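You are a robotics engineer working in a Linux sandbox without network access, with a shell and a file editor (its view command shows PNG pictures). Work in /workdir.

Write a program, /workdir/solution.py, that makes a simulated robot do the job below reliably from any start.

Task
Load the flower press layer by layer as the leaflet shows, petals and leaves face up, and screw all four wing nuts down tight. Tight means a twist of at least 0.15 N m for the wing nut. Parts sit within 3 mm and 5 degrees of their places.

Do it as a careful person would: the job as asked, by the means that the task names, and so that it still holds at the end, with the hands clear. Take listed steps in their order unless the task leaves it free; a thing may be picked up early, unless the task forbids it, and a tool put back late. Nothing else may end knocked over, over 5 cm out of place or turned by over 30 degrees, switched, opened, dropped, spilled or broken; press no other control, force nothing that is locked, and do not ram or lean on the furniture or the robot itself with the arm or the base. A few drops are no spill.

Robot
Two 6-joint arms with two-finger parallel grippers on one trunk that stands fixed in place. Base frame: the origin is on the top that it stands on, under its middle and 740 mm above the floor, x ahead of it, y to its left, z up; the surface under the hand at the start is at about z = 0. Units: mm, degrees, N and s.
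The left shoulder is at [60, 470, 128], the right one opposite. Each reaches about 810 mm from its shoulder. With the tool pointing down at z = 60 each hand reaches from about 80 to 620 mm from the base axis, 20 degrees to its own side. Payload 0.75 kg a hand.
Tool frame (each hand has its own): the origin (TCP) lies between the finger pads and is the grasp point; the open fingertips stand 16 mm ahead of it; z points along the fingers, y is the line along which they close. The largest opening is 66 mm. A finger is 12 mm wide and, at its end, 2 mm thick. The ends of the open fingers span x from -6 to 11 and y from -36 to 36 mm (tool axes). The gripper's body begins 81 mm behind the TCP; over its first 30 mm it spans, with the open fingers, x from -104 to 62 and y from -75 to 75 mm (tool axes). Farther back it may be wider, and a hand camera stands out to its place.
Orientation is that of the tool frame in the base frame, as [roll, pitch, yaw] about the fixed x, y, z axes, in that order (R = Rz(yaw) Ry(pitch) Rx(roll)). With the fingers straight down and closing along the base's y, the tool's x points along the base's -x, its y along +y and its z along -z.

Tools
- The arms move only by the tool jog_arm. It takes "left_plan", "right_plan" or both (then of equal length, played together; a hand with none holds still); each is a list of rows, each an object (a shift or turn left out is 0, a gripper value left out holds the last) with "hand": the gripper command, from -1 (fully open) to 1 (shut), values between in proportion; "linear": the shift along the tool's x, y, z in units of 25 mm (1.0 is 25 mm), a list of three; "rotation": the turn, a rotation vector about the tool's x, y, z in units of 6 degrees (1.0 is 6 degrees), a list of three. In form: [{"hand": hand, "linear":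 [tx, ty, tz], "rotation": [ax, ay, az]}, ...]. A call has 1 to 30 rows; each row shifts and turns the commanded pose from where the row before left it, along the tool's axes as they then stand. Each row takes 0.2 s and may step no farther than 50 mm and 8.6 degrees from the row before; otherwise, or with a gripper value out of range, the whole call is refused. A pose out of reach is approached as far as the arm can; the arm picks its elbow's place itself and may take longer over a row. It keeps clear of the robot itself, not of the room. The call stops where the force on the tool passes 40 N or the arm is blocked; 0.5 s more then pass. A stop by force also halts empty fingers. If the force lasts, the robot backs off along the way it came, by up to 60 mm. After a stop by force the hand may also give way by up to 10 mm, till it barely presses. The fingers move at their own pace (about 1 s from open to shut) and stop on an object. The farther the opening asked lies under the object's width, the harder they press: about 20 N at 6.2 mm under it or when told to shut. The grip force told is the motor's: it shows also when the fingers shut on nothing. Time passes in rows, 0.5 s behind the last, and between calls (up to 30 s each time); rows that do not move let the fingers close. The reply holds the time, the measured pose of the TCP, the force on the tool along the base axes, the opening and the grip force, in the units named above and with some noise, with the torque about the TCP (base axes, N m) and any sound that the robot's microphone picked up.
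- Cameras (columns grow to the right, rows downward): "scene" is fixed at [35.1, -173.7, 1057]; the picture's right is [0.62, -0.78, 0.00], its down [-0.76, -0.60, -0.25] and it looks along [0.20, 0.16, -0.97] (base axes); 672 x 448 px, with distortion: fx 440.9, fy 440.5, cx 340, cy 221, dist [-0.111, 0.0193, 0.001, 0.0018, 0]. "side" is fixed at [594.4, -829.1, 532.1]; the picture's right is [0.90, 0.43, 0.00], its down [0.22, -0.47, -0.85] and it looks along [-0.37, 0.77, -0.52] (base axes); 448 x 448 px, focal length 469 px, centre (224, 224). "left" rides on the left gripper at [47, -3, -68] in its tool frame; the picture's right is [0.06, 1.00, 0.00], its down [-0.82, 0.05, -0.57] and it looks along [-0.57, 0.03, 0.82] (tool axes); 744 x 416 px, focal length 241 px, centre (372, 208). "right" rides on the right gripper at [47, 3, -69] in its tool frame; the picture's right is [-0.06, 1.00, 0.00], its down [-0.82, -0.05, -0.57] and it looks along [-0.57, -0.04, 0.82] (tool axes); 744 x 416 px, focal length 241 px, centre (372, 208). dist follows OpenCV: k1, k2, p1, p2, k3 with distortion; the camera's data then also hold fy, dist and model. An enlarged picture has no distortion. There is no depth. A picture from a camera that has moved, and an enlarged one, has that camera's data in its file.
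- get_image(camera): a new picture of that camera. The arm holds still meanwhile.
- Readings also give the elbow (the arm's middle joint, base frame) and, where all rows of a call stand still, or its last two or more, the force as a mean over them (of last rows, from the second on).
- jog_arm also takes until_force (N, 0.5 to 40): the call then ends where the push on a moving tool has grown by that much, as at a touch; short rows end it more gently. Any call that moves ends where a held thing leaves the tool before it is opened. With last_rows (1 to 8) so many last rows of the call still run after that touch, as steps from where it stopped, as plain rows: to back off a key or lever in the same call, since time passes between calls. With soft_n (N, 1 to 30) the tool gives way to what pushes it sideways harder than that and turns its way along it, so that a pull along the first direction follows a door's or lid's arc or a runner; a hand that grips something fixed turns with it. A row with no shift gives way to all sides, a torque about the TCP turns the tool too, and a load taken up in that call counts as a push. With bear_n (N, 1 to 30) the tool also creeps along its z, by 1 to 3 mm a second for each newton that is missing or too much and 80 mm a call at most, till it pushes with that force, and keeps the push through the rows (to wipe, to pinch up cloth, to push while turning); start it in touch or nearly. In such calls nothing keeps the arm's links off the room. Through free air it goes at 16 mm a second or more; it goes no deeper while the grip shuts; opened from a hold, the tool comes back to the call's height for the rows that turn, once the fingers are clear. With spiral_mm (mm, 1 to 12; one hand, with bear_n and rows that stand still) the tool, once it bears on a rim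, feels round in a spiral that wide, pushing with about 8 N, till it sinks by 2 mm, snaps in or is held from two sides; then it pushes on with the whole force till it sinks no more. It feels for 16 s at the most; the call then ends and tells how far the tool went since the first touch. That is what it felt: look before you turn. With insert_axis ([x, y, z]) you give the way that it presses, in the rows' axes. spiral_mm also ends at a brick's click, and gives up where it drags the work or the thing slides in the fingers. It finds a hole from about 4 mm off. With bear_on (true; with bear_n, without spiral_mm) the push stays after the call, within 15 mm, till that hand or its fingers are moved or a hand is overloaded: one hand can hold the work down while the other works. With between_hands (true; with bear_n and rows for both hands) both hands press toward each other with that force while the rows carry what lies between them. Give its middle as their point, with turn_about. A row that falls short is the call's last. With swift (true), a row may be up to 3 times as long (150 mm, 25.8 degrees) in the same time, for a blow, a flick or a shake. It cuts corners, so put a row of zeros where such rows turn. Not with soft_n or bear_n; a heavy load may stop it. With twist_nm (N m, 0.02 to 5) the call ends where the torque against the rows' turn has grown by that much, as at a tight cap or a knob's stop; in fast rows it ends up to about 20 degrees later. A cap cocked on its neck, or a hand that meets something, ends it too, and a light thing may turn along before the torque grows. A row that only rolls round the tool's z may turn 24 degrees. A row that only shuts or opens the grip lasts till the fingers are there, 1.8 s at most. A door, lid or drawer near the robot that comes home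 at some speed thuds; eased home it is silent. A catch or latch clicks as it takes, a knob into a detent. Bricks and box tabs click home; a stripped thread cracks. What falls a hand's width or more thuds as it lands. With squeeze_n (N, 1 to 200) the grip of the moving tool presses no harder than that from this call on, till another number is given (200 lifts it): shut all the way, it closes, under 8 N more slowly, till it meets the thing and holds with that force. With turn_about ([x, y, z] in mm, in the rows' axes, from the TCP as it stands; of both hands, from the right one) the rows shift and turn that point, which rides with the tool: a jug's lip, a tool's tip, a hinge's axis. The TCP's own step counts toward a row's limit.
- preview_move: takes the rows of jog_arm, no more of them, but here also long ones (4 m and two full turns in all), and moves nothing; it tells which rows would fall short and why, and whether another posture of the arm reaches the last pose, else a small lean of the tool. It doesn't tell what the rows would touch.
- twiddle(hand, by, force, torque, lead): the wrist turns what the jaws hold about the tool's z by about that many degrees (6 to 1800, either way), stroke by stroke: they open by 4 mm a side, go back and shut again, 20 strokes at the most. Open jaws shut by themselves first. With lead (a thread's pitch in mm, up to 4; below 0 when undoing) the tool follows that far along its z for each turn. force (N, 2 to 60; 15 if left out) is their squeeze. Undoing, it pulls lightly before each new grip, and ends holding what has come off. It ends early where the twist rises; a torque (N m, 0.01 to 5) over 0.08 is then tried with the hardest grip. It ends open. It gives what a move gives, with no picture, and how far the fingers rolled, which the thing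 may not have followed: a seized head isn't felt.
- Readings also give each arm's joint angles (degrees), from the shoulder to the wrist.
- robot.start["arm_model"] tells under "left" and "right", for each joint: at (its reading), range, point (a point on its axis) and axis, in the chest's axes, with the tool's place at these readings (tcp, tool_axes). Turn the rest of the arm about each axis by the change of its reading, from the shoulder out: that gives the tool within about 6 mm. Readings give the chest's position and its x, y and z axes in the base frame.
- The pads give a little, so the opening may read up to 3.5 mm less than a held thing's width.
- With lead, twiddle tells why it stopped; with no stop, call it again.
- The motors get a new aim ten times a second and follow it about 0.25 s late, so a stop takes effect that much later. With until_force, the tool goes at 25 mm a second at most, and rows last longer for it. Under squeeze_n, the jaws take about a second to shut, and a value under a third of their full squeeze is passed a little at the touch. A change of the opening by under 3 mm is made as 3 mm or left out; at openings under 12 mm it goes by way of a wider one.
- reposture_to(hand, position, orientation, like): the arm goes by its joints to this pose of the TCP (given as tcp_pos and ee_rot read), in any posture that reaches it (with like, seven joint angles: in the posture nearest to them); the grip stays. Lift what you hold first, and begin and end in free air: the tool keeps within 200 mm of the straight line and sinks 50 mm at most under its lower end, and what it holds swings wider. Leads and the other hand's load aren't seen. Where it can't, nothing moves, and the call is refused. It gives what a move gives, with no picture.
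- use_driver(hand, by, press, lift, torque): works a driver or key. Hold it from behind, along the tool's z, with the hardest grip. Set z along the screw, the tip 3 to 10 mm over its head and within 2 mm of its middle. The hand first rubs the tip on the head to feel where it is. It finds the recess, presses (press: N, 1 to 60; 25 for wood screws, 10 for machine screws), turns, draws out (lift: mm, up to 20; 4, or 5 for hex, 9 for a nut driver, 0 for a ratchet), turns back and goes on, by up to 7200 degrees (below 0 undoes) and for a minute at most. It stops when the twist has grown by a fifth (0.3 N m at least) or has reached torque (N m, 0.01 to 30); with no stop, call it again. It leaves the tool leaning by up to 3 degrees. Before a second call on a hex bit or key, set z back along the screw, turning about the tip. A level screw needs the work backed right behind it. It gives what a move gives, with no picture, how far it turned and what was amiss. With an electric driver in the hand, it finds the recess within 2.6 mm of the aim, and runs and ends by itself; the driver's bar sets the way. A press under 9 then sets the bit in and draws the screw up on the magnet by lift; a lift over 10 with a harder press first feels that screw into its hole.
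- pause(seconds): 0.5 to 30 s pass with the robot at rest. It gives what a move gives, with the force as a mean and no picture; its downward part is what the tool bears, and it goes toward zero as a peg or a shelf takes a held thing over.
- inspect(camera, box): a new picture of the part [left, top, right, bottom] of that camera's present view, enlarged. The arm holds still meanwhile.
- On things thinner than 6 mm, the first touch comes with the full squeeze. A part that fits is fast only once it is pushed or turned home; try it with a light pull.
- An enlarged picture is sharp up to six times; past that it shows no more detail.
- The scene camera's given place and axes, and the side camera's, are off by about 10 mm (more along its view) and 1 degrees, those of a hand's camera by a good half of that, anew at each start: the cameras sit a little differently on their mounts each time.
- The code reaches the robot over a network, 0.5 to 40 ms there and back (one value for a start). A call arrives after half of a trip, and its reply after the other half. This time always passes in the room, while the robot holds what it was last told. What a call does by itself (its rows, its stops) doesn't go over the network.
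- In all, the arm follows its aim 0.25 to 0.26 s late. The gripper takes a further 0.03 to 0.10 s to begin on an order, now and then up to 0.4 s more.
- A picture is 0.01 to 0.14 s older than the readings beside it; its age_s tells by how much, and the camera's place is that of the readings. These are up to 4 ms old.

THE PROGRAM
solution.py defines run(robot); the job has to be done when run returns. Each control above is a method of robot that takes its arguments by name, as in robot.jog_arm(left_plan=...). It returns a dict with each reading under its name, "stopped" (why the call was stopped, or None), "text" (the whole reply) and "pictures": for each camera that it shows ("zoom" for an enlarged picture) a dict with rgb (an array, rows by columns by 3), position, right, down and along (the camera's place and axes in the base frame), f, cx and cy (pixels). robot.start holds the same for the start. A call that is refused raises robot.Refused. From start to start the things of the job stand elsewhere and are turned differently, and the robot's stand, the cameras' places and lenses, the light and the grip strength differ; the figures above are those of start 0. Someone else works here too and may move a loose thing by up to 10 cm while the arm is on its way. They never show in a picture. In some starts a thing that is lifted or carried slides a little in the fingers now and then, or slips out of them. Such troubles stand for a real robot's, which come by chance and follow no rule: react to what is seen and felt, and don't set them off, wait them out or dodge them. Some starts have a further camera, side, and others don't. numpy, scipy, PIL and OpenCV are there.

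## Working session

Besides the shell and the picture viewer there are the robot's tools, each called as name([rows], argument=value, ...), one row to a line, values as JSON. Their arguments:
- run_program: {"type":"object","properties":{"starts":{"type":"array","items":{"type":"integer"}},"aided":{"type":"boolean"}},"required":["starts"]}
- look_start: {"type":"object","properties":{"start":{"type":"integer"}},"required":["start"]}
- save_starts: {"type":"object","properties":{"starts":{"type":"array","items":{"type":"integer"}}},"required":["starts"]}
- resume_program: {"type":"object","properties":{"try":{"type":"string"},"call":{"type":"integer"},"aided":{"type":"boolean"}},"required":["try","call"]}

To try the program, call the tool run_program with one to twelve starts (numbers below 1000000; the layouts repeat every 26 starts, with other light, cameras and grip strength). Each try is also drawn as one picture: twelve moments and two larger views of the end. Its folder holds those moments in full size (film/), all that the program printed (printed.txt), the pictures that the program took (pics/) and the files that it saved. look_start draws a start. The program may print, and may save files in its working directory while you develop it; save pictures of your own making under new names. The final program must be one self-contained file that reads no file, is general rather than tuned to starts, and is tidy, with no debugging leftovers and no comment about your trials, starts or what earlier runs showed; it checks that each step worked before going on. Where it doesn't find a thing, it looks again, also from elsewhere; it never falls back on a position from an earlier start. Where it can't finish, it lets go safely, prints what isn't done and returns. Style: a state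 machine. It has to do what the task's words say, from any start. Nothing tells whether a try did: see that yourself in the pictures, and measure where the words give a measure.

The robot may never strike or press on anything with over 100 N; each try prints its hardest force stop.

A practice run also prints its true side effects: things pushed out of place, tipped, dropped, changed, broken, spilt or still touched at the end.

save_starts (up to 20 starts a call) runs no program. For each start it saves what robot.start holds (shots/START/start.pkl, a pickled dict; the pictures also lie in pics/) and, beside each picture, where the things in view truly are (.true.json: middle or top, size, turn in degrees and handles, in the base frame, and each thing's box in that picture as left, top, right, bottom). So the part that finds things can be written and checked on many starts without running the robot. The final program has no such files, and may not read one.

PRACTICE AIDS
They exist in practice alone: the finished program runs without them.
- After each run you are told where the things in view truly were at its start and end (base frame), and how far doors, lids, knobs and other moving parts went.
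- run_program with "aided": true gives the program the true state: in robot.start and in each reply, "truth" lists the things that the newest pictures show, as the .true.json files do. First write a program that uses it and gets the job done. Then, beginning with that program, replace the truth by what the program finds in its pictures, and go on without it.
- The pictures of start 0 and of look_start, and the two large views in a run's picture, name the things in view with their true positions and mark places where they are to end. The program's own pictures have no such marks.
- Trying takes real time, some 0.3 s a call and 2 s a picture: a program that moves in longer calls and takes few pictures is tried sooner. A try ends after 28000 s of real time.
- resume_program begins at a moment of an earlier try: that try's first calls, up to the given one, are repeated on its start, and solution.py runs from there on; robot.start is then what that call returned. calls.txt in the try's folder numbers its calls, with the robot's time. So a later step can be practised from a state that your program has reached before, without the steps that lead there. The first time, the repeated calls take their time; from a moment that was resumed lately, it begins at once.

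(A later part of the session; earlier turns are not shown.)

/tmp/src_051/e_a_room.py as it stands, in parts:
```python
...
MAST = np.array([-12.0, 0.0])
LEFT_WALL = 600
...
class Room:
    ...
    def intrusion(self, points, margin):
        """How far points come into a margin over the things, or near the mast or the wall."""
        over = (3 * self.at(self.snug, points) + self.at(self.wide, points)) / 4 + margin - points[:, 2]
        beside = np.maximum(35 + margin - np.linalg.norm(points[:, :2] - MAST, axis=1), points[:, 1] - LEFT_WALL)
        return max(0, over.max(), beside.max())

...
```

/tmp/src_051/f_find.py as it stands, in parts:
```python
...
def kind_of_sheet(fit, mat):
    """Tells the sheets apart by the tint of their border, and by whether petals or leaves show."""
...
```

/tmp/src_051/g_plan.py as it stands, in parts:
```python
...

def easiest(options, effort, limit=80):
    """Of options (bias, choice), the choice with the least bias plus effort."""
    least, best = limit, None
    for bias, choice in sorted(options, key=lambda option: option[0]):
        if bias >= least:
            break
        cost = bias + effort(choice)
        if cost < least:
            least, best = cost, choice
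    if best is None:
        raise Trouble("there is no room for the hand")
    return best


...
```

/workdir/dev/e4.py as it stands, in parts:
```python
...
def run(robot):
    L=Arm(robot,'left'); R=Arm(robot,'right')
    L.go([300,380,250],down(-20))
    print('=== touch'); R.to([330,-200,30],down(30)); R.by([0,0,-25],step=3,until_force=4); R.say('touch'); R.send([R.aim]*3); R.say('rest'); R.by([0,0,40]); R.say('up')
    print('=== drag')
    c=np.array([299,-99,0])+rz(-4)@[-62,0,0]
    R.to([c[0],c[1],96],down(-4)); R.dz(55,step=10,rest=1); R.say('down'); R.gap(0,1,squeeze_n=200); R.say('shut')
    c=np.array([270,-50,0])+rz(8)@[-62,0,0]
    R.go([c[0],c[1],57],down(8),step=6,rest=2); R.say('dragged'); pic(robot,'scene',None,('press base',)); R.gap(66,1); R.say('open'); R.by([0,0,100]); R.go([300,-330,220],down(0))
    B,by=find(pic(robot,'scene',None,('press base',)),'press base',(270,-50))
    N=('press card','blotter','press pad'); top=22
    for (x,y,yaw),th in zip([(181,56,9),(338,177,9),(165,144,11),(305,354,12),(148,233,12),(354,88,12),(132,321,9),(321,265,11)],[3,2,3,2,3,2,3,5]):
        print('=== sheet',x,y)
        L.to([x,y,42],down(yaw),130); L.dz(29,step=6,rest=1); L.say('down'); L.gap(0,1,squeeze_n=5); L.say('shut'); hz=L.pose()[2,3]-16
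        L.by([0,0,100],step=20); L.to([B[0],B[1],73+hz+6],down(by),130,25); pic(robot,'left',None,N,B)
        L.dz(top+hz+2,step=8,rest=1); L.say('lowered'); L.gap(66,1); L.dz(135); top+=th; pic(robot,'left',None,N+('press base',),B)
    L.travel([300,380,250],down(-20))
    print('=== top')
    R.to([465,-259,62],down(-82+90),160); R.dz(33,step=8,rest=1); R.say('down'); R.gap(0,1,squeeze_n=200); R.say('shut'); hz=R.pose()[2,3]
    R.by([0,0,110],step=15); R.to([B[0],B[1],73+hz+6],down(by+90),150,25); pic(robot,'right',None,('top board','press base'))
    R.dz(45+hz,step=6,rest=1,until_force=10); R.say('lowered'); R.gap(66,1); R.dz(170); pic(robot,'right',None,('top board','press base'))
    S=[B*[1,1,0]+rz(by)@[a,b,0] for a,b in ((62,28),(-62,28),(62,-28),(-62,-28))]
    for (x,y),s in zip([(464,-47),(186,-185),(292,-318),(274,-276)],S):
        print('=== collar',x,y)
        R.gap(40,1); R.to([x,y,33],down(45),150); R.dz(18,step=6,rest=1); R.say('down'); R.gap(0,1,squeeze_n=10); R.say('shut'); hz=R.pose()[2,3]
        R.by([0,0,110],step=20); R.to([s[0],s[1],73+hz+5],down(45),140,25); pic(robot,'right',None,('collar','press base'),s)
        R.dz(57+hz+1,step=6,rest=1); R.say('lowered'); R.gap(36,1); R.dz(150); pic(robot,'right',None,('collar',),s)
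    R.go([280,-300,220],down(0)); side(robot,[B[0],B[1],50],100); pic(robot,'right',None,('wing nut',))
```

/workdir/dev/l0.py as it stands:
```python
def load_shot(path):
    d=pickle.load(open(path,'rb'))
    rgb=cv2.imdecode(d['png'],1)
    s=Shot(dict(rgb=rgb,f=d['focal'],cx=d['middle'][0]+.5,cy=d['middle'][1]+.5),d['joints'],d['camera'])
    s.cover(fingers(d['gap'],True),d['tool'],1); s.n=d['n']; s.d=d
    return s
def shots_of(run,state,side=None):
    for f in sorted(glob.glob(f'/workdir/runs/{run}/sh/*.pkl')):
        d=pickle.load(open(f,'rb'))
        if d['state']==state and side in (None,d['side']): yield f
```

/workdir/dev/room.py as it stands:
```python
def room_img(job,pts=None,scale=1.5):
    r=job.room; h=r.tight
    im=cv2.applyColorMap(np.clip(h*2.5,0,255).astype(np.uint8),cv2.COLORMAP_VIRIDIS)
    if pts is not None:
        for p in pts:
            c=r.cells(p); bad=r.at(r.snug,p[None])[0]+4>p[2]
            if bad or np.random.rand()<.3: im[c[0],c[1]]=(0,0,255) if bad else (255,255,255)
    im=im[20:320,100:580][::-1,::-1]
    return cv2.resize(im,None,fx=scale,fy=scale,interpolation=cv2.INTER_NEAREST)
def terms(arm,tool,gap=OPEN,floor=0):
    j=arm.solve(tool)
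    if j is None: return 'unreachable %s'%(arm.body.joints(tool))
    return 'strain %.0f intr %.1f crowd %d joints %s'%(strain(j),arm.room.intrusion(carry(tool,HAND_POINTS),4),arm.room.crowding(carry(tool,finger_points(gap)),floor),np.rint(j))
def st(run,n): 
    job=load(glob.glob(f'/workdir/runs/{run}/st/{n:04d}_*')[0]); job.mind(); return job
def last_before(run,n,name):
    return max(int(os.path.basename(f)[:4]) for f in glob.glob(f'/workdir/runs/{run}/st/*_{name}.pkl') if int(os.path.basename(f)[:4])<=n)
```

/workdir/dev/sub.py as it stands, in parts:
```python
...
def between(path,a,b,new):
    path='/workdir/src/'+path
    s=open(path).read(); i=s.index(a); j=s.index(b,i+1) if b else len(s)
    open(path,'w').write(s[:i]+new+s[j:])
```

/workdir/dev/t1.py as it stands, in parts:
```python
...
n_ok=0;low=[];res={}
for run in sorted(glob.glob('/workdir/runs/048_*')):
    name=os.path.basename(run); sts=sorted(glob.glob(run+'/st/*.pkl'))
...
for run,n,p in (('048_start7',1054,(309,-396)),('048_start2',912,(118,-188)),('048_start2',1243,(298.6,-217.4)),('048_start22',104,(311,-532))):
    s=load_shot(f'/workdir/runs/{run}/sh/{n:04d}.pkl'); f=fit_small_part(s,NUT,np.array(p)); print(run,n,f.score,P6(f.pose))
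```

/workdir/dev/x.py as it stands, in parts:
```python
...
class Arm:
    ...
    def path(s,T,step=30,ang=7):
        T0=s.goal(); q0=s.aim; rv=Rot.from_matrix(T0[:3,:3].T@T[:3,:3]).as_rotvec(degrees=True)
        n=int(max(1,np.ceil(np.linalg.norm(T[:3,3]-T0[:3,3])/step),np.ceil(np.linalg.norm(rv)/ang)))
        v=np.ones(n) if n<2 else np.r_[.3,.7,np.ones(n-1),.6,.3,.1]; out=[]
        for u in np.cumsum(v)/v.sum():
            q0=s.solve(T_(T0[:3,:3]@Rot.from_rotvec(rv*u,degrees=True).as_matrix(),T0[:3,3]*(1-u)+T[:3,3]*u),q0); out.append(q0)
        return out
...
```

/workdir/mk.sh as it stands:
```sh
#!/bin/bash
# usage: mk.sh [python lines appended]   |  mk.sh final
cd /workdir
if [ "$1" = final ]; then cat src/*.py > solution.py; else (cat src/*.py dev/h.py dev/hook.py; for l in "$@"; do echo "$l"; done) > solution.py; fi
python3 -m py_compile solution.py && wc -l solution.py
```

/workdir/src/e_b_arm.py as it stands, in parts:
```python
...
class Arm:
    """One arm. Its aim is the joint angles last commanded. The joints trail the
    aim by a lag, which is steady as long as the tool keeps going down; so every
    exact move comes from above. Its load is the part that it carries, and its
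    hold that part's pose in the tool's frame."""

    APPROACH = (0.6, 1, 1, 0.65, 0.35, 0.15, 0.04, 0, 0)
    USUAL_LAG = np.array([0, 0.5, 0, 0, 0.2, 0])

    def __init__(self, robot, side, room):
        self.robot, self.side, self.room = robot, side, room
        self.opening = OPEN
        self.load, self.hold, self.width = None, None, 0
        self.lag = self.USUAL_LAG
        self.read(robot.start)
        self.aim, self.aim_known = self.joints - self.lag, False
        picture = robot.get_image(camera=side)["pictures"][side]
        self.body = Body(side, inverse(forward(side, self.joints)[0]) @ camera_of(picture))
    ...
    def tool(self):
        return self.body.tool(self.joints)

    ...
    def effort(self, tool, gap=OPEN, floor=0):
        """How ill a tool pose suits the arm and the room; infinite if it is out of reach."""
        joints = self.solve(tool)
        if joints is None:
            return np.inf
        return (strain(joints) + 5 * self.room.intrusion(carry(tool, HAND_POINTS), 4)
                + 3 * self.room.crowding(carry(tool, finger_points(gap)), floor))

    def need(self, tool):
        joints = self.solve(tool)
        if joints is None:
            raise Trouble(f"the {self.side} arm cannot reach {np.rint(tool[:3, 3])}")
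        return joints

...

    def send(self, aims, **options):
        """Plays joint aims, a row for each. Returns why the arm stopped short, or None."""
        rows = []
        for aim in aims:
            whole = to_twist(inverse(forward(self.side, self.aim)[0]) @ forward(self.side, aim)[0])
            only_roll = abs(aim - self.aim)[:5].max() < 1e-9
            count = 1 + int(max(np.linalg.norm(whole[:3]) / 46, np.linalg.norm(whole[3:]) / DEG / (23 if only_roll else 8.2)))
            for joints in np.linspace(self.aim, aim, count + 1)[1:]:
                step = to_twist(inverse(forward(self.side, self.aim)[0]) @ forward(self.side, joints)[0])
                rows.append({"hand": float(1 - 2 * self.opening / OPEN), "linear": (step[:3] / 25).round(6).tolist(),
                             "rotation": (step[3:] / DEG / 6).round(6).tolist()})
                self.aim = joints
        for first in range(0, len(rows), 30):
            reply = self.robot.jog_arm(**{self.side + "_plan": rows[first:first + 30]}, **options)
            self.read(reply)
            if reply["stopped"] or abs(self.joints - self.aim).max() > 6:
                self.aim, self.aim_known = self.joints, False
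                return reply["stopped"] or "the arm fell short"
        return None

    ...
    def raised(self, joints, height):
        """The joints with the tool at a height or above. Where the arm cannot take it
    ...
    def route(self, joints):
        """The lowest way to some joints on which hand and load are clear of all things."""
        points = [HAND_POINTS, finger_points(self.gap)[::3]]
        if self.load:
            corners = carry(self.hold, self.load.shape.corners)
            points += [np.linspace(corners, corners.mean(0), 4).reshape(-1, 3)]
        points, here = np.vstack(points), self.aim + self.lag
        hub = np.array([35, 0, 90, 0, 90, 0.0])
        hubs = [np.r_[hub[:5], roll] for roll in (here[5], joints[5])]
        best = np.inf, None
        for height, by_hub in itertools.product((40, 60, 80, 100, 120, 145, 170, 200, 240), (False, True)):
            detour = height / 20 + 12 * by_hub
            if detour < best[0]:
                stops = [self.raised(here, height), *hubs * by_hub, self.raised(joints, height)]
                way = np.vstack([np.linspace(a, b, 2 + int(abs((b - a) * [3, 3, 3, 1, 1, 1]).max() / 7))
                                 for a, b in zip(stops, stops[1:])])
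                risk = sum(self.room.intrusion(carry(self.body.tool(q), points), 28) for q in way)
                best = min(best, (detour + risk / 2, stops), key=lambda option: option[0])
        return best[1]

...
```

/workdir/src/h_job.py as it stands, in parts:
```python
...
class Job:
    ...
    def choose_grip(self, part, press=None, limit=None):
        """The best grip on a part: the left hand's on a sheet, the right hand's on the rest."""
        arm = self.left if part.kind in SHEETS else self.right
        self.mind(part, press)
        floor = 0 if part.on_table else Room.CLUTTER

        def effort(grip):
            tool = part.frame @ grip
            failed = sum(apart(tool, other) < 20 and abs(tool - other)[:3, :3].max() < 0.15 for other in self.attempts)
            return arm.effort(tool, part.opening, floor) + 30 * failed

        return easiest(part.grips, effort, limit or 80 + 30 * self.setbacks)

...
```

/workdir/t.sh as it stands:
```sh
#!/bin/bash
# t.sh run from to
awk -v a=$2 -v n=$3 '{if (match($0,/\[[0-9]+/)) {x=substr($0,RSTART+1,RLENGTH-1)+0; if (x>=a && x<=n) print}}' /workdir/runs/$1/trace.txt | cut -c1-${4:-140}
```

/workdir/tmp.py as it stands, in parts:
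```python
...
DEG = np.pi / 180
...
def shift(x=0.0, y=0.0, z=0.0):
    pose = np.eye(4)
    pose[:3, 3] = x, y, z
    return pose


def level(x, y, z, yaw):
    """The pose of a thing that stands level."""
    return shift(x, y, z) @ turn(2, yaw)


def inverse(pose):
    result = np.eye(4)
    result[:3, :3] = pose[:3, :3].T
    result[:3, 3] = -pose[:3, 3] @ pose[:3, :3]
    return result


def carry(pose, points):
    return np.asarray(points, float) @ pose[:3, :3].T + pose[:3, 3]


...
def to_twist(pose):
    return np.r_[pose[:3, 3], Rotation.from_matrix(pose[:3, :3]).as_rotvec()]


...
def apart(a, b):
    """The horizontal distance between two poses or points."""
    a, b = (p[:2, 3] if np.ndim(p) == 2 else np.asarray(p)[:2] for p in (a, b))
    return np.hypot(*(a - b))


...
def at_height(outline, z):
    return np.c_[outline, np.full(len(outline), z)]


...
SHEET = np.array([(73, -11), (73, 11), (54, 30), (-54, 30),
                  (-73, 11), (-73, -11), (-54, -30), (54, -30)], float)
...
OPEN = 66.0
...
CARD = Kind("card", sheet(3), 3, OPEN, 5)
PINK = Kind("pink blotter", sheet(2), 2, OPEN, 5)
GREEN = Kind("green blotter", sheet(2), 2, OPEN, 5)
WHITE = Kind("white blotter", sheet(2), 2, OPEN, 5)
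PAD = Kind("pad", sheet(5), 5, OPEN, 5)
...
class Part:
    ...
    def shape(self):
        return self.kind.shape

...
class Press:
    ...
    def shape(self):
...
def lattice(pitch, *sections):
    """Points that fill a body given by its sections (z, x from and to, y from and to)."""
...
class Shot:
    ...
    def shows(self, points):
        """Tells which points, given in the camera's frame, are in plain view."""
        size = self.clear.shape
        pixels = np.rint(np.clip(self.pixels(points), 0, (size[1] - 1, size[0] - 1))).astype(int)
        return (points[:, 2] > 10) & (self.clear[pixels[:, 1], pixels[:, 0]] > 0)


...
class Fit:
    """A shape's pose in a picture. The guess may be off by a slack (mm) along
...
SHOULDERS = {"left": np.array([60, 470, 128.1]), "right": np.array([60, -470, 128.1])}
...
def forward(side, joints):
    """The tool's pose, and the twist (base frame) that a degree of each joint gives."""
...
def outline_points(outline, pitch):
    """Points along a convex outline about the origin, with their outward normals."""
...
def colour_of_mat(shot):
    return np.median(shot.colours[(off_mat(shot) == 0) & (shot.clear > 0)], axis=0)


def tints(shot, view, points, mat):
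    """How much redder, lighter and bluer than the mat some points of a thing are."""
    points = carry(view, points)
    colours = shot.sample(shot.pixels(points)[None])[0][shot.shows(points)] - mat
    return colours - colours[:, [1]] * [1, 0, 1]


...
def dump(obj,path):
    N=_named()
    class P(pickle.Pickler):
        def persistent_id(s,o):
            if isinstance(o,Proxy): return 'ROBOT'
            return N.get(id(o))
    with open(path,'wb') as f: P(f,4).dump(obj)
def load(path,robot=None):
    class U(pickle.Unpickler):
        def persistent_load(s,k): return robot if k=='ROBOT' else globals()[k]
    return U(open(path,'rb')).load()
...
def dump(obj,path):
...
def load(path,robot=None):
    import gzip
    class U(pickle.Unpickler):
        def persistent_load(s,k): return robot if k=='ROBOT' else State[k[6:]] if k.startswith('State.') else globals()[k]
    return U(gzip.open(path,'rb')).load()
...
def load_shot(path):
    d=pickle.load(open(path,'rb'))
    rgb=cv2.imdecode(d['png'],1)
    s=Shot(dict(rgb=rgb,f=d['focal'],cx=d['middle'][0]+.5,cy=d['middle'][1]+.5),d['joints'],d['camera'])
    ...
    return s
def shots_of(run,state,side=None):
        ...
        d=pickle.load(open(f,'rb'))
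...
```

```bash
cd /workdir; python3 - <<'EOF'
import sys; sys.path.insert(0,'dev'); from sub import *
sub('e_a_room.py','''        beside = np.maximum(35 + margin - np.linalg.norm(points[:, :2] - MAST, axis=1), points[:, 1] - LEFT_WALL)''',
'''        beside = np.maximum(32 + margin - np.linalg.norm(points[:, :2], axis=1), points[:, 1] - LEFT_WALL)''')
sub('e_b_arm.py','''    USUAL_LAG = np.array([0, 0.5, 0, 0, 0.2, 0])
''','''    USUAL_LAG = np.array([0, 0.5, 0, 0, 0.2, 0])
    HUB = np.array([35, 0, 90, 0, 90])
''','''    def need(self, tool):''','''    def permits(self, tool):
        """Asks the robot whether the arm may come down to a tool pose that is near its own body."""
        way = min(((np.r_[place[:2], 0] - tool[:3, 3]) * [1, 1, 0] for place in (MAST, SHOULDERS[self.side])),
                  key=np.linalg.norm)
        if np.linalg.norm(way) > 190:
            return True
        joints = self.body.joints(shift(*way * 4 / np.linalg.norm(way)) @ tool)
        stops = [self.aim, np.r_[self.HUB, joints[5]], self.raised(joints, 90), joints]
        rows = [self.row(*ends) for first, last in zip(stops, stops[1:])
                for ends in itertools.pairwise(np.linspace(first, last, 7))]
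        return "short" not in self.robot.preview_move(**{self.side + "_plan": rows})["text"]

    def need(self, tool):''','''    def send(self, aims, **options):''','''    def row(self, first, last):
        """The row that takes the arm from one joint aim to another."""
        step = to_twist(inverse(forward(self.side, first)[0]) @ forward(self.side, last)[0])
        return {"hand": float(1 - 2 * self.opening / OPEN), "linear": (step[:3] / 25).round(6).tolist(),
                "rotation": (step[3:] / DEG / 6).round(6).tolist()}

    def send(self, aims, **options):''','''            for joints in np.linspace(self.aim, aim, count + 1)[1:]:
                step = to_twist(inverse(forward(self.side, self.aim)[0]) @ forward(self.side, joints)[0])
                rows.append({"hand": float(1 - 2 * self.opening / OPEN), "linear": (step[:3] / 25).round(6).tolist(),
                             "rotation": (step[3:] / DEG / 6).round(6).tolist()})
                self.aim = joints
''','''            rows += [self.row(*ends) for ends in itertools.pairwise(np.linspace(self.aim, aim, count + 1))]
            self.aim = aim
''','''        hub = np.array([35, 0, 90, 0, 90, 0.0])
        hubs = [np.r_[hub[:5], roll] for roll in (here[5], joints[5])]
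''','''        hubs = [np.r_[self.HUB, roll] for roll in (here[5], joints[5])]
''')
sub('g_plan.py','''def easiest(options, effort, limit=80):
    """Of options (bias, choice), the choice with the least bias plus effort."""''','''def easiest(options, effort, limit=80, allowed=lambda choice: True):
    """Of options (bias, choice), the allowed choice with the least bias plus effort."""''','''        if cost < least:
''','''        if cost < least and allowed(choice):
''')
sub('h_job.py','''        return easiest(part.grips, effort, limit or 80 + 30 * self.setbacks)''','''        return easiest(part.grips, effort, limit or 80 + 30 * self.setbacks, lambda grip: arm.permits(part.frame @ grip))''')
EOF
./mk.sh; python3 --version; ./t.sh 051_start6 150 235 260 | grep -v "calibrate" | tail -50
```

```text
2253 solution.py
Python 3.13.15
[151 257s] misfits [ 3. 25.  7.  3. 13. 15.  8.  3. 13.  5. 13.  9.  1.  2.  3.  2.  1.  1.  3.] [-1.42 -0.09 -0.08  3.51  2.62 -3.51  0.    0.18 -0.14 -0.3  -0.47  0.   -0.04  5.24  8.03 -0.01  0.    0.01  0.06  2.09  0.01]
[152 263s] == SURVEY right L0 C0 N0 (235.4 -46.2 0.0 y-12.9 t0.0)
    [154] find_board top_board s=0.97 n=264 (436.9 -246.0 0.7 y89.8 t0.3) 
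    [155] fit_small_part wing_nut s=0.86 n=128 (239.9 -244.8 6.9 y28.9 t87.8) 
    [156] fit_small_part wing_nut s=0.80 n=179 (271.4 -348.7 7.2 y-157.1 t90.7) 
    [157] fit_small_part wing_nut s=0.79 n=118 (282.1 -255.3 6.9 y98.3 t89.2) 
    [158] fit_small_part wing_nut s=0.84 n=153 (335.5 -318.4 6.8 y-162.4 t90.6) 
    [165] fit_small_part collar s=0.90 n=160 (441.2 -396.8 -0.5 y0.0 t0.0) 
    [172] fit_small_part collar s=0.79 n=187 (178.8 -206.7 -0.7 y-0.0 t0.1) 
    [173] fit_small_part collar s=0.96 n=152 (133.2 -318.8 -0.7 y-0.0 t0.1) 
    [176] fit_small_part collar s=0.93 n=150 (124.6 -158.9 -0.5 y-0.0 t0.1) 
[176 292s] parts top board(436.9 -245.9 0.8 y89.8 t0.0) wing nut(239.9 -244.8 6.9 y28.9 t87.8) wing nut(271.4 -348.7 7.2 y-157.1 t90.7) wing nut(282.1 -255.3 6.9 y98.3 t89.2) wing nut(335.5 -318.4 6.8 y-162.4 t90.6) collar(441.2 -396.8 -0.5 y0.0 t0.0) collar(1
[177 298s] == SURVEY left L0 C0 N0 (235.4 -46.2 0.0 y-12.9 t0.0)
    [179] find_sheets card s=0.98 n=231 (223.9 103.5 17.8 y1.9 t0.3) 
    [181] find_sheets card s=0.94 n=142 (390.4 295.6 16.0 y3.5 t0.2) 
    [183] find_sheets card s=0.92 n=285 (398.1 115.7 19.2 y5.0 t0.5) 
    [185] find_sheets card s=0.95 n=265 (382.0 383.9 18.6 y5.0 t0.5) 
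    [187] find_sheets card s=0.32 n=202 (427.9 263.4 16.0 y86.8 t0.0) 
    [189] find_sheets card s=0.54 n=209 (215.7 374.3 18.4 y1.9 t0.1) 
    [191] find_sheets card s=0.99 n=280 (212.6 283.8 17.1 y5.0 t0.3) 
[191 322s] parts card(218.9 193.3 16.4 y3.3 t0.1) card(223.9 103.5 17.8 y1.9 t0.3) white blotter(392.8 204.0 17.4 y2.0 t0.3) pad(390.4 295.6 16.0 y3.5 t0.2) white blotter(398.1 115.7 19.2 y5.0 t0.5) white blotter(382.0 383.9 18.6 y5.0 t0.5) card(212.6 283.8 17
[191 322s] == SIGHT_PRESS left L0 C0 N0 (235.4 -46.2 0.0 y-12.9 t0.0)
    [194] sight_press card s=0.11 n=450 (235.6 -45.3 23.1 y-12.0 t0.2) 
    [195] sight press s=0.95 n=477 (235.2 -46.4 -0.1 y-12.9 t0.2) 
[195 336s] == LAY_LAYER left L0 C0 N0 (235.4 -46.5 -0.1 y-12.9 t0.0)
    [198] pick card s=0.95 n=438 (223.6 103.9 16.6 y2.0 t0.1) 
    [205] pick card s=0.94 n=444 (223.8 103.8 16.1 y2.0 t0.3) 
[207 362s]    creep 2 calls, miss [-0.79  0.3   0.38]
    [211] check_load card s=0.99 n=382 (221.9 107.4 24.3 y1.7 t1.3) 
    [215] check_load card s=0.99 n=340 (256.7 52.9 93.6 y167.7 t1.4) 
    [216] lay_layer press s=0.91 n=249 (235.1 -46.4 0.1 y-12.8 t0.2) 
    [218] check_load card s=0.99 n=339 (235.3 -44.2 99.1 y167.2 t0.5) 
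    [221] check_load card s=0.99 n=338 (235.5 -46.4 82.0 y167.0 t0.2) 
    [223] check_load card s=0.97 n=341 (236.1 -47.1 63.6 y167.4 t0.1) 
[226 392s] == SIGHT_PRESS left L0 C0 N0 (235.4 -46.5 -0.1 y-12.9 t0.0)
    [229] sight_press card s=0.94 n=471 (236.1 -47.0 21.9 y-12.6 t0.4) 
    [230] sight press s=0.81 n=427 (235.4 -46.4 -0.2 y-12.8 t0.1) 
[230 395s] == LAY_LAYER left L1 C0 N0 (235.5 -46.5 -0.2 y-12.8 t0.0)
[230 395s] !! TROUBLE no pink blotter is to be seen
[230 395s] == RECOVER left L1 C0 N0 (235.5 -46.5 -0.2 y-12.8 t0.0)
[232 397s] == FIND_PRESS left L1 C0 N0 (235.5 -46.5 -0.2 y-12.8 t0.0)
```

```bash
cd /workdir; cat > dev/t2.py <<'EOF'
ims=[]
for run,n in (('051_start6',183),('051_start6',181),('051_start0',0),('051_start10',0)):
    if not n: n=[load_shot(f).n for f in shots_of(run,'SURVEY','left')][2]
    s=load_shot(f'/workdir/runs/{run}/sh/{n:04d}.pkl')
    im=np.ascontiguousarray(s.rgb[...,::-1]).copy(); cv2.putText(im,run+' '+str(n),(5,30),0,1,(0,0,255),2); ims.append(im)
cv2.imwrite('v/a.jpg',np.vstack([np.hstack(ims[i:i+2]) for i in range(0,len(ims),2)]))
# tints of all sheets in all left surveys
import collections
R=collections.defaultdict(list)
for run in sorted(glob.glob('/workdir/runs/051_*'))+sorted(glob.glob('/workdir/runs/048_*')):
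    name=os.path.basename(run); fs=list(shots_of(name,'SURVEY','left'))[:7]
    start=None
    for f in fs:
        s=load_shot(f); mat=colour_of_mat(s)
        if start is None:
            start=[t for t in s.d['truth'] if t['name'] in('press card','blotter','press pad')] if s.d['truth'] else []
            lay=int(name.split('start')[1])%26
            T=json.load(open(glob.glob(f'/workdir/shots/{lay}/pics/*scene.true.json')[0])) if 'json' in globals() else __import__('json').load(open(glob.glob(f'/workdir/shots/{lay}/pics/*scene.true.json')[0]))
            T=T if isinstance(T,list) else T['things']
            start=[t for t in T if t['name'] in('press card','blotter','press pad')]
            names=['card','pink','card','green','card','white','card','pad']
        for t,nm in zip(start,names):
            g=level(*t['centre'][:2],16,t['yaw'])
            if s.shows(carry(inverse(s.camera)@g,CARD.shape.corners)).mean()<0.7: continue
            fit=Fit(s,CARD.shape,g,14,4,(4,2,0.7,4))
            if fit.score<0.75: continue
            border = tints(s, fit.view, at_height(outline_points(SHEET * 0.88, 5)[0], 3), mat)
            middle = tints(s, fit.view, lattice(3, (3, -50, 50, -12, 12), (3, -50, 50, -12, 12)), mat)
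            if min(len(border),len(middle))<20: continue
            b=np.median(border,axis=0); odd=np.linalg.norm(middle[:, ::2] - b[::2], axis=1) > 0.12
            m=np.median(middle[odd],axis=0) if odd.mean()>0.1 else np.zeros(3)
            R[nm].append((name,s.n,b,odd.mean(),m,mat))
pickle.dump(dict(R),open('/tmp/tints.pkl','wb'))
for nm,v in R.items():
    print(nm)
    for name in sorted({x[0] for x in v}):
        w=[x for x in v if x[0]==name]
        if name.startswith('051'): print('  ',name,len(w),'border',np.mean([x[2] for x in w],0),'odd %.2f'%np.min([x[3] for x in w]),'flora',np.mean([x[4] for x in w],0),'mat',np.mean([x[5] for x in w],0)-np.mean([x[5][1] for x in w])*np.array([1,0,1]))
EOF
cat solution.py dev/l0.py dev/room.py dev/t2.py > tmp.py && python3 tmp.py
```

```text
card
   051_start0 4 border [ 0.47 -0.28 -0.32] odd 0.00 flora [0. 0. 0.] mat [-0.1   5.17 -0.14]
   051_start1 8 border [ 0.49 -0.26 -0.32] odd 0.00 flora [0. 0. 0.] mat [-0.28  5.1  -0.04]
   051_start10 7 border [ 0.49 -0.27 -0.33] odd 0.00 flora [0. 0. 0.] mat [-0.23  5.13 -0.1 ]
   051_start11 3 border [ 0.49 -0.19 -0.34] odd 0.00 flora [0. 0. 0.] mat [-0.21  4.96 -0.13]
   051_start12 9 border [ 0.47 -0.19 -0.31] odd 0.00 flora [0. 0. 0.] mat [-0.27  5.1  -0.02]
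   051_start15 6 border [ 0.46 -0.19 -0.31] odd 0.00 flora [0. 0. 0.] mat [-0.27  5.18 -0.01]
   051_start22 5 border [ 0.51 -0.23 -0.35] odd 0.00 flora [0. 0. 0.] mat [-0.23  4.81 -0.14]
   051_start25 5 border [ 0.47 -0.21 -0.32] odd 0.00 flora [0. 0. 0.] mat [-0.24  5.2  -0.06]
   051_start3 7 border [ 0.47 -0.25 -0.33] odd 0.00 flora [0. 0. 0.] mat [-0.25  5.19 -0.1 ]
   051_start4 5 border [ 0.44 -0.24 -0.31] odd 0.00 flora [0. 0. 0.] mat [-0.2   5.23 -0.05]
   051_start6 4 border [ 0.45 -0.18 -0.32] odd 0.00 flora [0. 0. 0.] mat [-0.18  5.43 -0.12]
   051_start9 4 border [ 0.49 -0.26 -0.31] odd 0.00 flora [0. 0. 0.] mat [-0.38  5.14  0.03]
pink
   051_start0 1 border [0.47 0.14 0.08] odd 0.60 flora [ 1.88 -1.76  0.6 ] mat [-0.11  5.02 -0.15]
   051_start1 3 border [0.5  0.06 0.07] odd 0.60 flora [ 1.86 -1.75  0.58] mat [-0.29  5.06 -0.05]
   051_start10 3 border [0.5  0.11 0.07] odd 0.61 flora [ 1.9  -1.77  0.61] mat [-0.23  5.11 -0.1 ]
   051_start11 2 border [ 0.5  -0.    0.08] odd 0.59 flora [ 1.84 -1.79  0.56] mat [-0.21  4.95 -0.13]
   051_start12 2 border [0.5  0.09 0.07] odd 0.60 flora [ 1.9  -1.8   0.62] mat [-0.28  5.03 -0.03]
   051_start15 1 border [0.43 0.12 0.07] odd 0.61 flora [ 1.88 -1.73  0.62] mat [-0.27  5.21 -0.02]
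   051_start22 1 border [0.5  0.18 0.09] odd 0.61 flora [ 1.9  -1.68  0.61] mat [-0.22  4.79 -0.15]
   051_start25 3 border [0.49 0.1  0.07] odd 0.61 flora [ 1.9  -1.75  0.61] mat [-0.25  5.12 -0.07]
   051_start3 3 border [0.45 0.12 0.07] odd 0.59 flora [ 1.85 -1.7   0.59] mat [-0.25  5.14 -0.1 ]
   051_start4 2 border [0.43 0.15 0.07] odd 0.59 flora [ 1.85 -1.68  0.59] mat [-0.22  5.1  -0.06]
   051_start6 4 border [0.19 0.06 0.1 ] odd 0.60 flora [ 1.82 -1.69  0.57] mat [-0.18  5.51 -0.13]
   051_start9 4 border [0.5  0.11 0.08] odd 0.59 flora [ 1.87 -1.73  0.6 ] mat [-0.38  5.03  0.02]
green
   051_start0 2 border [ 0.13  0.25 -0.18] odd 0.55 flora [-0.18 -0.65 -0.63] mat [-0.12  5.   -0.15]
   051_start1 2 border [ 0.14  0.25 -0.19] odd 0.54 flora [-0.17 -0.6  -0.62] mat [-0.29  4.99 -0.05]
   051_start10 2 border [ 0.14  0.27 -0.19] odd 0.55 flora [-0.17 -0.61 -0.62] mat [-0.23  5.02 -0.1 ]
   051_start11 2 border [ 0.14  0.25 -0.19] odd 0.52 flora [-0.15 -0.61 -0.61] mat [-0.22  4.87 -0.14]
   051_start12 2 border [ 0.14  0.28 -0.18] odd 0.55 flora [-0.18 -0.58 -0.63] mat [-0.28  4.94 -0.03]
   051_start15 3 border [ 0.14  0.25 -0.17] odd 0.56 flora [-0.2  -0.59 -0.64] mat [-0.27  5.14 -0.02]
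   051_start22 2 border [ 0.13  0.19 -0.21] odd 0.53 flora [-0.15 -0.7  -0.59] mat [-0.22  4.79 -0.15]
   051_start25 1 border [ 0.14  0.27 -0.18] odd 0.56 flora [-0.18 -0.59 -0.63] mat [-0.25  5.   -0.07]
   051_start3 3 border [ 0.13  0.24 -0.18] odd 0.53 flora [-0.18 -0.6  -0.64] mat [-0.25  5.12 -0.11]
   051_start4 1 border [ 0.12  0.25 -0.18] odd 0.54 flora [-0.19 -0.57 -0.64] mat [-0.22  5.06 -0.06]
   051_start6 2 border [ 0.18  0.14 -0.07] odd 0.55 flora [-0.18 -0.59 -0.63] mat [-0.18  5.44 -0.13]
   051_start9 1 border [ 0.14  0.25 -0.18] odd 0.55 flora [-0.18 -0.62 -0.62] mat [-0.38  5.02  0.02]
white
   051_start0 1 border [0.26 0.37 0.02] odd 0.61 flora [ 0.81 -0.31  0.18] mat [-0.11  5.02 -0.15]
   051_start1 3 border [0.28 0.34 0.  ] odd 0.61 flora [ 0.82 -0.35  0.17] mat [-0.29  5.06 -0.05]
   051_start10 2 border [0.27 0.32 0.01] odd 0.61 flora [ 0.83 -0.4   0.17] mat [-0.23  5.15 -0.09]
   051_start11 2 border [0.27 0.3  0.01] odd 0.61 flora [ 0.82 -0.41  0.17] mat [-0.21  5.03 -0.13]
   051_start12 3 border [ 0.28  0.28 -0.  ] odd 0.61 flora [ 0.83 -0.4   0.17] mat [-0.28  5.08 -0.03]
   051_start15 1 border [0.26 0.32 0.03] odd 0.61 flora [ 0.76 -0.29  0.16] mat [-0.27  5.21 -0.02]
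   051_start22 2 border [0.27 0.48 0.01] odd 0.61 flora [ 0.84 -0.24  0.18] mat [-0.22  4.75 -0.15]
   051_start25 3 border [0.26 0.28 0.  ] odd 0.61 flora [ 0.82 -0.42  0.17] mat [-0.25  5.14 -0.07]
   051_start3 1 border [0.24 0.32 0.02] odd 0.62 flora [ 0.76 -0.32  0.16] mat [-0.24  5.16 -0.1 ]
   051_start4 4 border [0.25 0.27 0.01] odd 0.61 flora [ 0.78 -0.38  0.16] mat [-0.22  5.14 -0.06]
   051_start6 2 border [0.17 0.01 0.12] odd 0.56 flora [ 0.54 -0.37  0.16] mat [-0.17  5.57 -0.12]
   051_start9 2 border [0.28 0.3  0.  ] odd 0.61 flora [ 0.83 -0.4   0.17] mat [-0.37  5.08  0.03]
pad
   051_start0 2 border [ 0.25 -0.36  0.06] odd 0.00 flora [0. 0. 0.] mat [-0.12  5.   -0.15]
   051_start1 3 border [ 0.25 -0.41  0.05] odd 0.00 flora [0. 0. 0.] mat [-0.29  5.02 -0.05]
   051_start10 4 border [ 0.26 -0.43  0.05] odd 0.00 flora [0. 0. 0.] mat [-0.23  5.09 -0.1 ]
   051_start11 1 border [ 0.26 -0.34  0.05] odd 0.00 flora [0. 0. 0.] mat [-0.22  4.81 -0.14]
   051_start12 1 border [ 0.25 -0.33  0.07] odd 0.00 flora [0. 0. 0.] mat [-0.28  4.95 -0.04]
   051_start15 2 border [ 0.23 -0.42  0.05] odd 0.00 flora [0. 0. 0.] mat [-0.27  5.17 -0.02]
   051_start22 1 border [ 0.25 -0.36  0.05] odd 0.00 flora [0. 0. 0.] mat [-0.22  4.79 -0.15]
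   051_start25 2 border [ 0.26 -0.35  0.06] odd 0.00 flora [0. 0. 0.] mat [-0.25  5.08 -0.07]
   051_start3 2 border [ 0.24 -0.47  0.04] odd 0.00 flora [0. 0. 0.] mat [-0.24  5.17 -0.1 ]
   051_start4 2 border [ 0.24 -0.34  0.06] odd 0.00 flora [0. 0. 0.] mat [-0.22  5.1  -0.06]
   051_start6 3 border [ 0.25 -0.43  0.05] odd 0.00 flora [0. 0. 0.] mat [-0.18  5.49 -0.13]
   051_start9 3 border [ 0.26 -0.36  0.06] odd 0.00 flora [0. 0. 0.] mat [-0.38  5.    0.02]
```

View /workdir/v/a.jpg

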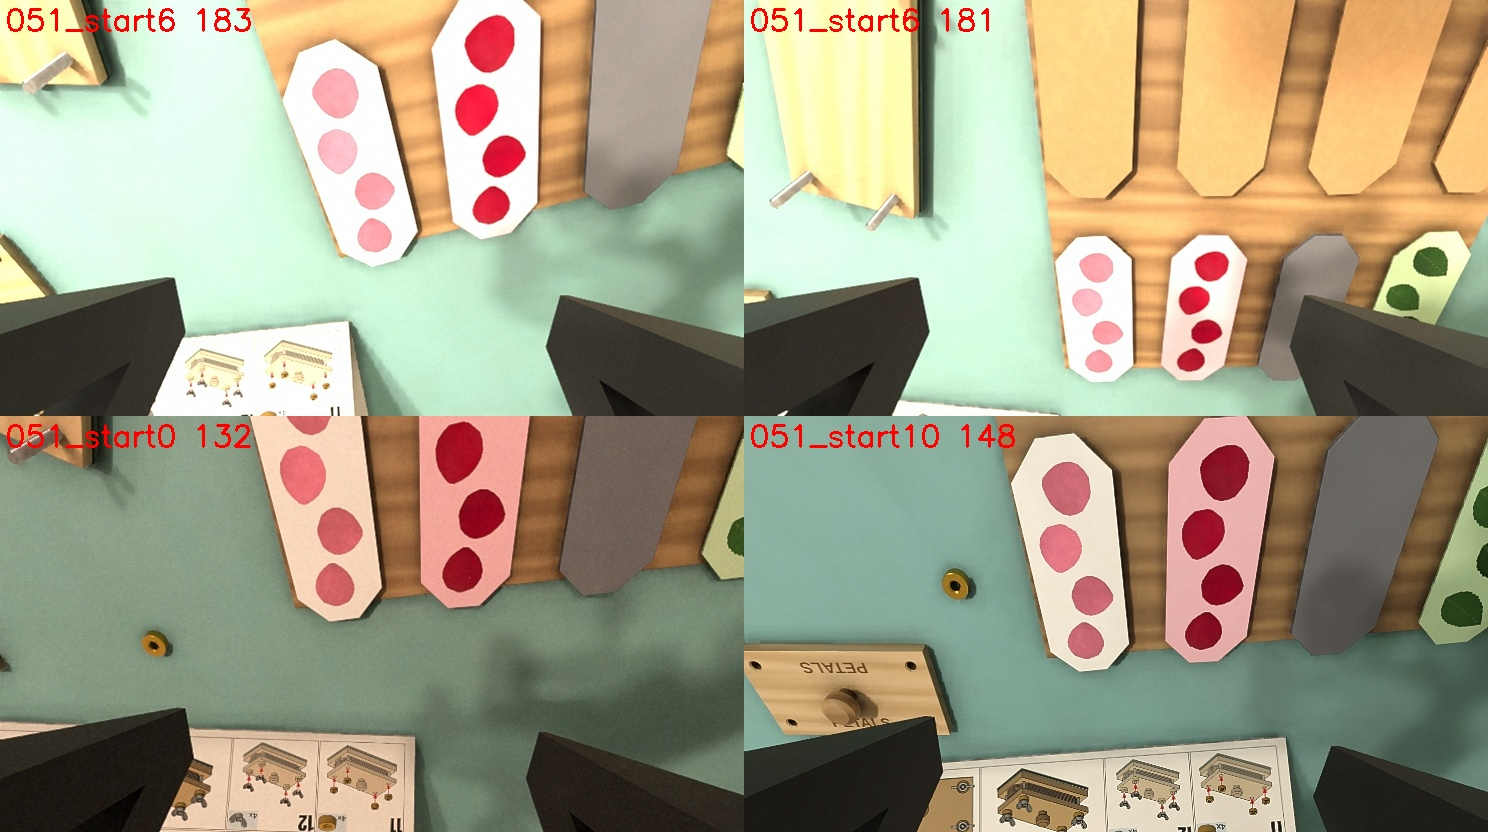

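```bash
cd /workdir; python3 - <<'EOF'
import sys; sys.path.insert(0,'dev'); from sub import *
between('f_find.py','def kind_of_sheet(',None,'''def kind_of_sheet(fit, mat):
    """Tells the blotters apart by the tint of their petals or leaves, and the plain sheets by their own."""
    border = tints(fit.shot, fit.view, at_height(outline_points(SHEET * 0.88, 5)[0], 3), mat)
    middle = tints(fit.shot, fit.view, lattice(3, (3, -50, 50, -12, 12), (3, -50, 50, -12, 12)), mat)
    if min(len(border), len(middle)) < 20:
        return None
    paper = np.median(border, axis=0)
    flora = middle[np.linalg.norm((middle - paper)[:, ::2], axis=1) > 0.12]
    if len(flora) > len(middle) / 4:
        tint, play = np.median(flora, axis=0), 0.45
        known = {PINK: (1.85, 0.6), GREEN: (-0.18, -0.62), WHITE: (0.72, 0.17)}
    else:
        tint, play = paper, 0.15
        known = {CARD: (0.46, -0.31), PAD: (0.24, 0.05)} if paper[1] < -0.05 else {CARD: (0.46, -0.31)}
    kind = min(known, key=lambda kind: apart(known[kind], tint[::2]))
    return kind if apart(known[kind], tint[::2]) < play else None
''')
EOF
./mk.sh; ./t.sh 051_start10 280 340 230; ls runs/051_start10/film
```

```text
2256 solution.py
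    [280] pick green_blotter s=0.99 n=444 (422.6 368.0 16.0 y174.8 t0.2) 
[283 485s]    creep 3 calls, miss [-0.14 -0.13 -0.19]
    [287] check_load green_blotter s=0.99 n=357 (419.3 369.3 24.6 y174.6 t1.4) 
[289 496s] !! TROUBLE stopped in row 18 (left hand): the held thing left the tool; the commanded pose is now the measured one
[289 496s] == RECOVER left L3 C0 N0 (186.7 -62.9 -0.2 y60.7 t0.0)
[290 497s] == FIND_PRESS left L3 C0 N0 (186.7 -62.9 -0.2 y60.7 t0.0)
    [294] find_press press s=0.97 n=570 (187.2 -62.3 0.6 y60.7 t0.2) 
[294 504s] == SURVEY left L3 C0 N0 (187.2 -62.3 0.0 y60.7 t0.0)
    [296] find_sheets card s=0.99 n=297 (144.6 37.2 2.6 y67.2 t2.6) 
    [298] find_sheets card s=0.99 n=286 (144.8 37.2 2.8 y67.1 t2.6) 
    [300] find_sheets card s=0.91 n=197 (389.9 100.2 17.6 y174.7 t0.2) 
    [302] find_sheets card s=0.58 n=176 (575.5 26.7 15.7 y71.6 t0.0) 
    [304] find_sheets card s=0.53 n=290 (404.1 216.0 -0.7 y173.7 t0.1) 
    [306] find_sheets card s=0.48 n=223 (423.7 376.3 -2.9 y173.4 t0.8) 
    [308] find_sheets card s=0.98 n=246 (247.1 389.4 17.4 y171.9 t0.1) 
    [310] find_sheets card s=0.99 n=290 (247.2 389.6 16.2 y171.8 t0.1) 
[310 537s] parts card(237.6 299.8 16.1 y174.8 t0.1) white blotter(389.9 100.2 17.6 y174.7 t0.2) pad(414.5 279.8 15.9 y173.0 t0.1) card(247.2 389.6 16.2 y171.8 t0.1)
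[310 537s] == SIGHT_PRESS left L3 C0 N0 (187.2 -62.3 0.0 y60.7 t0.0)
    [312] sight_press green_blotter s=0.96 n=454 (185.4 -63.0 29.0 y60.7 t0.3) 
    [313] sight press s=0.91 n=421 (186.8 -62.7 0.1 y60.7 t0.1) 
[313 544s] == LAY_LAYER left L3 C0 N0 (186.9 -62.7 0.1 y60.7 t0.0)
[313 544s] !! TROUBLE no green blotter is to be seen
[313 544s] == RECOVER left L3 C0 N0 (186.9 -62.7 0.1 y60.7 t0.0)
[315 546s] == FIND_PRESS left L3 C0 N0 (186.9 -62.7 0.1 y60.7 t0.0)
    [319] find_press press s=0.96 n=570 (186.7 -62.3 0.3 y60.7 t0.2) 
[319 553s] == SURVEY left L3 C0 N0 (186.7 -62.3 0.0 y60.7 t0.0)
    [321] find_sheets card s=0.98 n=220 (144.7 37.0 -0.1 y66.6 t0.2) 
    [323] find_sheets card s=0.99 n=324 (144.3 37.4 2.9 y67.1 t2.8) 
    [325] find_sheets card s=0.89 n=213 (389.5 100.3 17.3 y174.8 t0.3) 
    [327] find_sheets card s=0.61 n=173 (574.7 22.2 6.2 y83.3 t4.8) 
    [329] find_sheets card s=0.99 n=296 (412.2 279.6 16.1 y173.5 t0.1) 
    [331] find_sheets card s=0.62 n=99 (607.8 182.8 7.6 y104.4 t4.0) 
    [333] find_sheets card s=0.99 n=308 (247.7 389.5 16.0 y171.8 t0.2) 
    [335] find_sheets card s=0.98 n=238 (237.0 300.1 16.0 y174.9 t0.2) 
[335 587s] parts white blotter(389.5 100.3 17.3 y174.8 t0.3) pad(412.2 279.6 16.1 y173.5 t0.1) card(247.7 389.5 16.0 y171.8 t0.2) card(237.0 300.1 16.0 y174.9 t0.2)
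[335 587s] == SIGHT_PRESS left L3 C0 N0 (186.7 -62.3 0.0 y60.7 t0.0)
    [337] sight_press green_blotter s=0.97 n=455 (185.3 -62.9 28.9 y60.6 t0.4) 
    [338] sight press s=0.92 n=416 (186.8 -62.3 -0.0 y60.6 t0.1) 
[338 592s] == LAY_LAYER left L3 C0 N0 (187.0 -62.4 -0.0 y60.6 t0.0)
[338 592s] !! TROUBLE no green blotter is to be seen
[338 592s] == RECOVER left L3 C0 N0 (187.0 -62.4 -0.0 y60.6 t0.0)
[340 595s] == FIND_PRESS left L3 C0 N0 (187.0 -62.4 -0.0 y60.6 t0.0)
00_0s.png
01_27s.png
02_70s.png
03_94s.png
04_121s.png
05_151s.png
06_215s.png
07_266s.png
08_331s.png
09_408s.png
10_533s.png
11_642s.png
```

save_starts(starts=[100,101,102,103,104,105,106,107,108,109,110,111,112,113,114,115,116,117,118,119])

```text
shots/100: start.pkl, pics/000_scene.true.json, pics/000_right.true.json, pics/000_left.true.json, pics/000_side.true.json
shots/101: start.pkl, pics/000_scene.true.json, pics/000_right.true.json, pics/000_left.true.json, pics/000_side.true.json
shots/102: start.pkl, pics/000_scene.true.json, pics/000_right.true.json, pics/000_left.true.json, pics/000_side.true.json
shots/103: start.pkl, pics/000_scene.true.json, pics/000_right.true.json, pics/000_left.true.json, pics/000_side.true.json
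shots/104: start.pkl, pics/000_scene.true.json, pics/000_right.true.json, pics/000_left.true.json, pics/000_side.true.json
shots/105: start.pkl, pics/000_scene.true.json, pics/000_right.true.json, pics/000_left.true.json, pics/000_side.true.json
shots/106: start.pkl, pics/000_scene.true.json, pics/000_right.true.json, pics/000_left.true.json, pics/000_side.true.json
shots/107: start.pkl, pics/000_scene.true.json, pics/000_right.true.json, pics/000_left.true.json, pics/000_side.true.json
shots/108: start.pkl, pics/000_scene.true.json, pics/000_right.true.json, pics/000_left.true.json, pics/000_side.true.json
shots/109: start.pkl, pics/000_scene.true.json, pics/000_right.true.json, pics/000_left.true.json, pics/000_side.true.json
shots/110: start.pkl, pics/000_scene.true.json, pics/000_right.true.json, pics/000_left.true.json, pics/000_side.true.json
shots/111: start.pkl, pics/000_scene.true.json, pics/000_right.true.json, pics/000_left.true.json, pics/000_side.true.json
shots/112: start.pkl, pics/000_scene.true.json, pics/000_right.true.json, pics/000_left.true.json, pics/000_side.true.json
shots/113: start.pkl, pics/000_scene.true.json, pics/000_right.true.json, pics/000_left.true.json, pics/000_side.true.json
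shots/114: start.pkl, pics/000_scene.true.json, pics/000_right.true.json, pics/000_left.true.json, pics/000_side.true.json
shots/115: start.pkl, pics/000_scene.true.json, pics/000_right.true.json, pics/000_left.true.json, pics/000_side.true.json
shots/116: start.pkl, pics/000_scene.true.json, pics/000_right.true.json, pics/000_left.true.json, pics/000_side.true.json
shots/117: start.pkl, pics/000_scene.true.json, pics/000_right.true.json, pics/000_left.true.json, pics/000_side.true.json
shots/118: start.pkl, pics/000_scene.true.json, pics/000_right.true.json, pics/000_left.true.json, pics/000_side.true.json
shots/119: start.pkl, pics/000_scene.true.json, pics/000_right.true.json, pics/000_left.true.json, pics/000_side.true.json
```

save_starts(starts=[120,121,122,123,124,125,126,127,128,129,130,131,132,133,134,135,136,137,138,139])

```text
shots/120: start.pkl, pics/000_scene.true.json, pics/000_right.true.json, pics/000_left.true.json, pics/000_side.true.json
shots/121: start.pkl, pics/000_scene.true.json, pics/000_right.true.json, pics/000_left.true.json, pics/000_side.true.json
shots/122: start.pkl, pics/000_scene.true.json, pics/000_right.true.json, pics/000_left.true.json, pics/000_side.true.json
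shots/123: start.pkl, pics/000_scene.true.json, pics/000_right.true.json, pics/000_left.true.json, pics/000_side.true.json
shots/124: start.pkl, pics/000_scene.true.json, pics/000_right.true.json, pics/000_left.true.json, pics/000_side.true.json
shots/125: start.pkl, pics/000_scene.true.json, pics/000_right.true.json, pics/000_left.true.json, pics/000_side.true.json
shots/126: start.pkl, pics/000_scene.true.json, pics/000_right.true.json, pics/000_left.true.json, pics/000_side.true.json
shots/127: start.pkl, pics/000_scene.true.json, pics/000_right.true.json, pics/000_left.true.json, pics/000_side.true.json
shots/128: start.pkl, pics/000_scene.true.json, pics/000_right.true.json, pics/000_left.true.json, pics/000_side.true.json
shots/129: start.pkl, pics/000_scene.true.json, pics/000_right.true.json, pics/000_left.true.json, pics/000_side.true.json
shots/130: start.pkl, pics/000_scene.true.json, pics/000_right.true.json, pics/000_left.true.json, pics/000_side.true.json
shots/131: start.pkl, pics/000_scene.true.json, pics/000_right.true.json, pics/000_left.true.json, pics/000_side.true.json
shots/132: start.pkl, pics/000_scene.true.json, pics/000_right.true.json, pics/000_left.true.json, pics/000_side.true.json
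shots/133: start.pkl, pics/000_scene.true.json, pics/000_right.true.json, pics/000_left.true.json, pics/000_side.true.json
shots/134: start.pkl, pics/000_scene.true.json, pics/000_right.true.json, pics/000_left.true.json, pics/000_side.true.json
shots/135: start.pkl, pics/000_scene.true.json, pics/000_right.true.json, pics/000_left.true.json, pics/000_side.true.json
shots/136: start.pkl, pics/000_scene.true.json, pics/000_right.true.json, pics/000_left.true.json, pics/000_side.true.json
shots/137: start.pkl, pics/000_scene.true.json, pics/000_right.true.json, pics/000_left.true.json, pics/000_side.true.json
shots/138: start.pkl, pics/000_scene.true.json, pics/000_right.true.json, pics/000_left.true.json, pics/000_side.true.json
shots/139: start.pkl, pics/000_scene.true.json, pics/000_right.true.json, pics/000_left.true.json, pics/000_side.true.json
```

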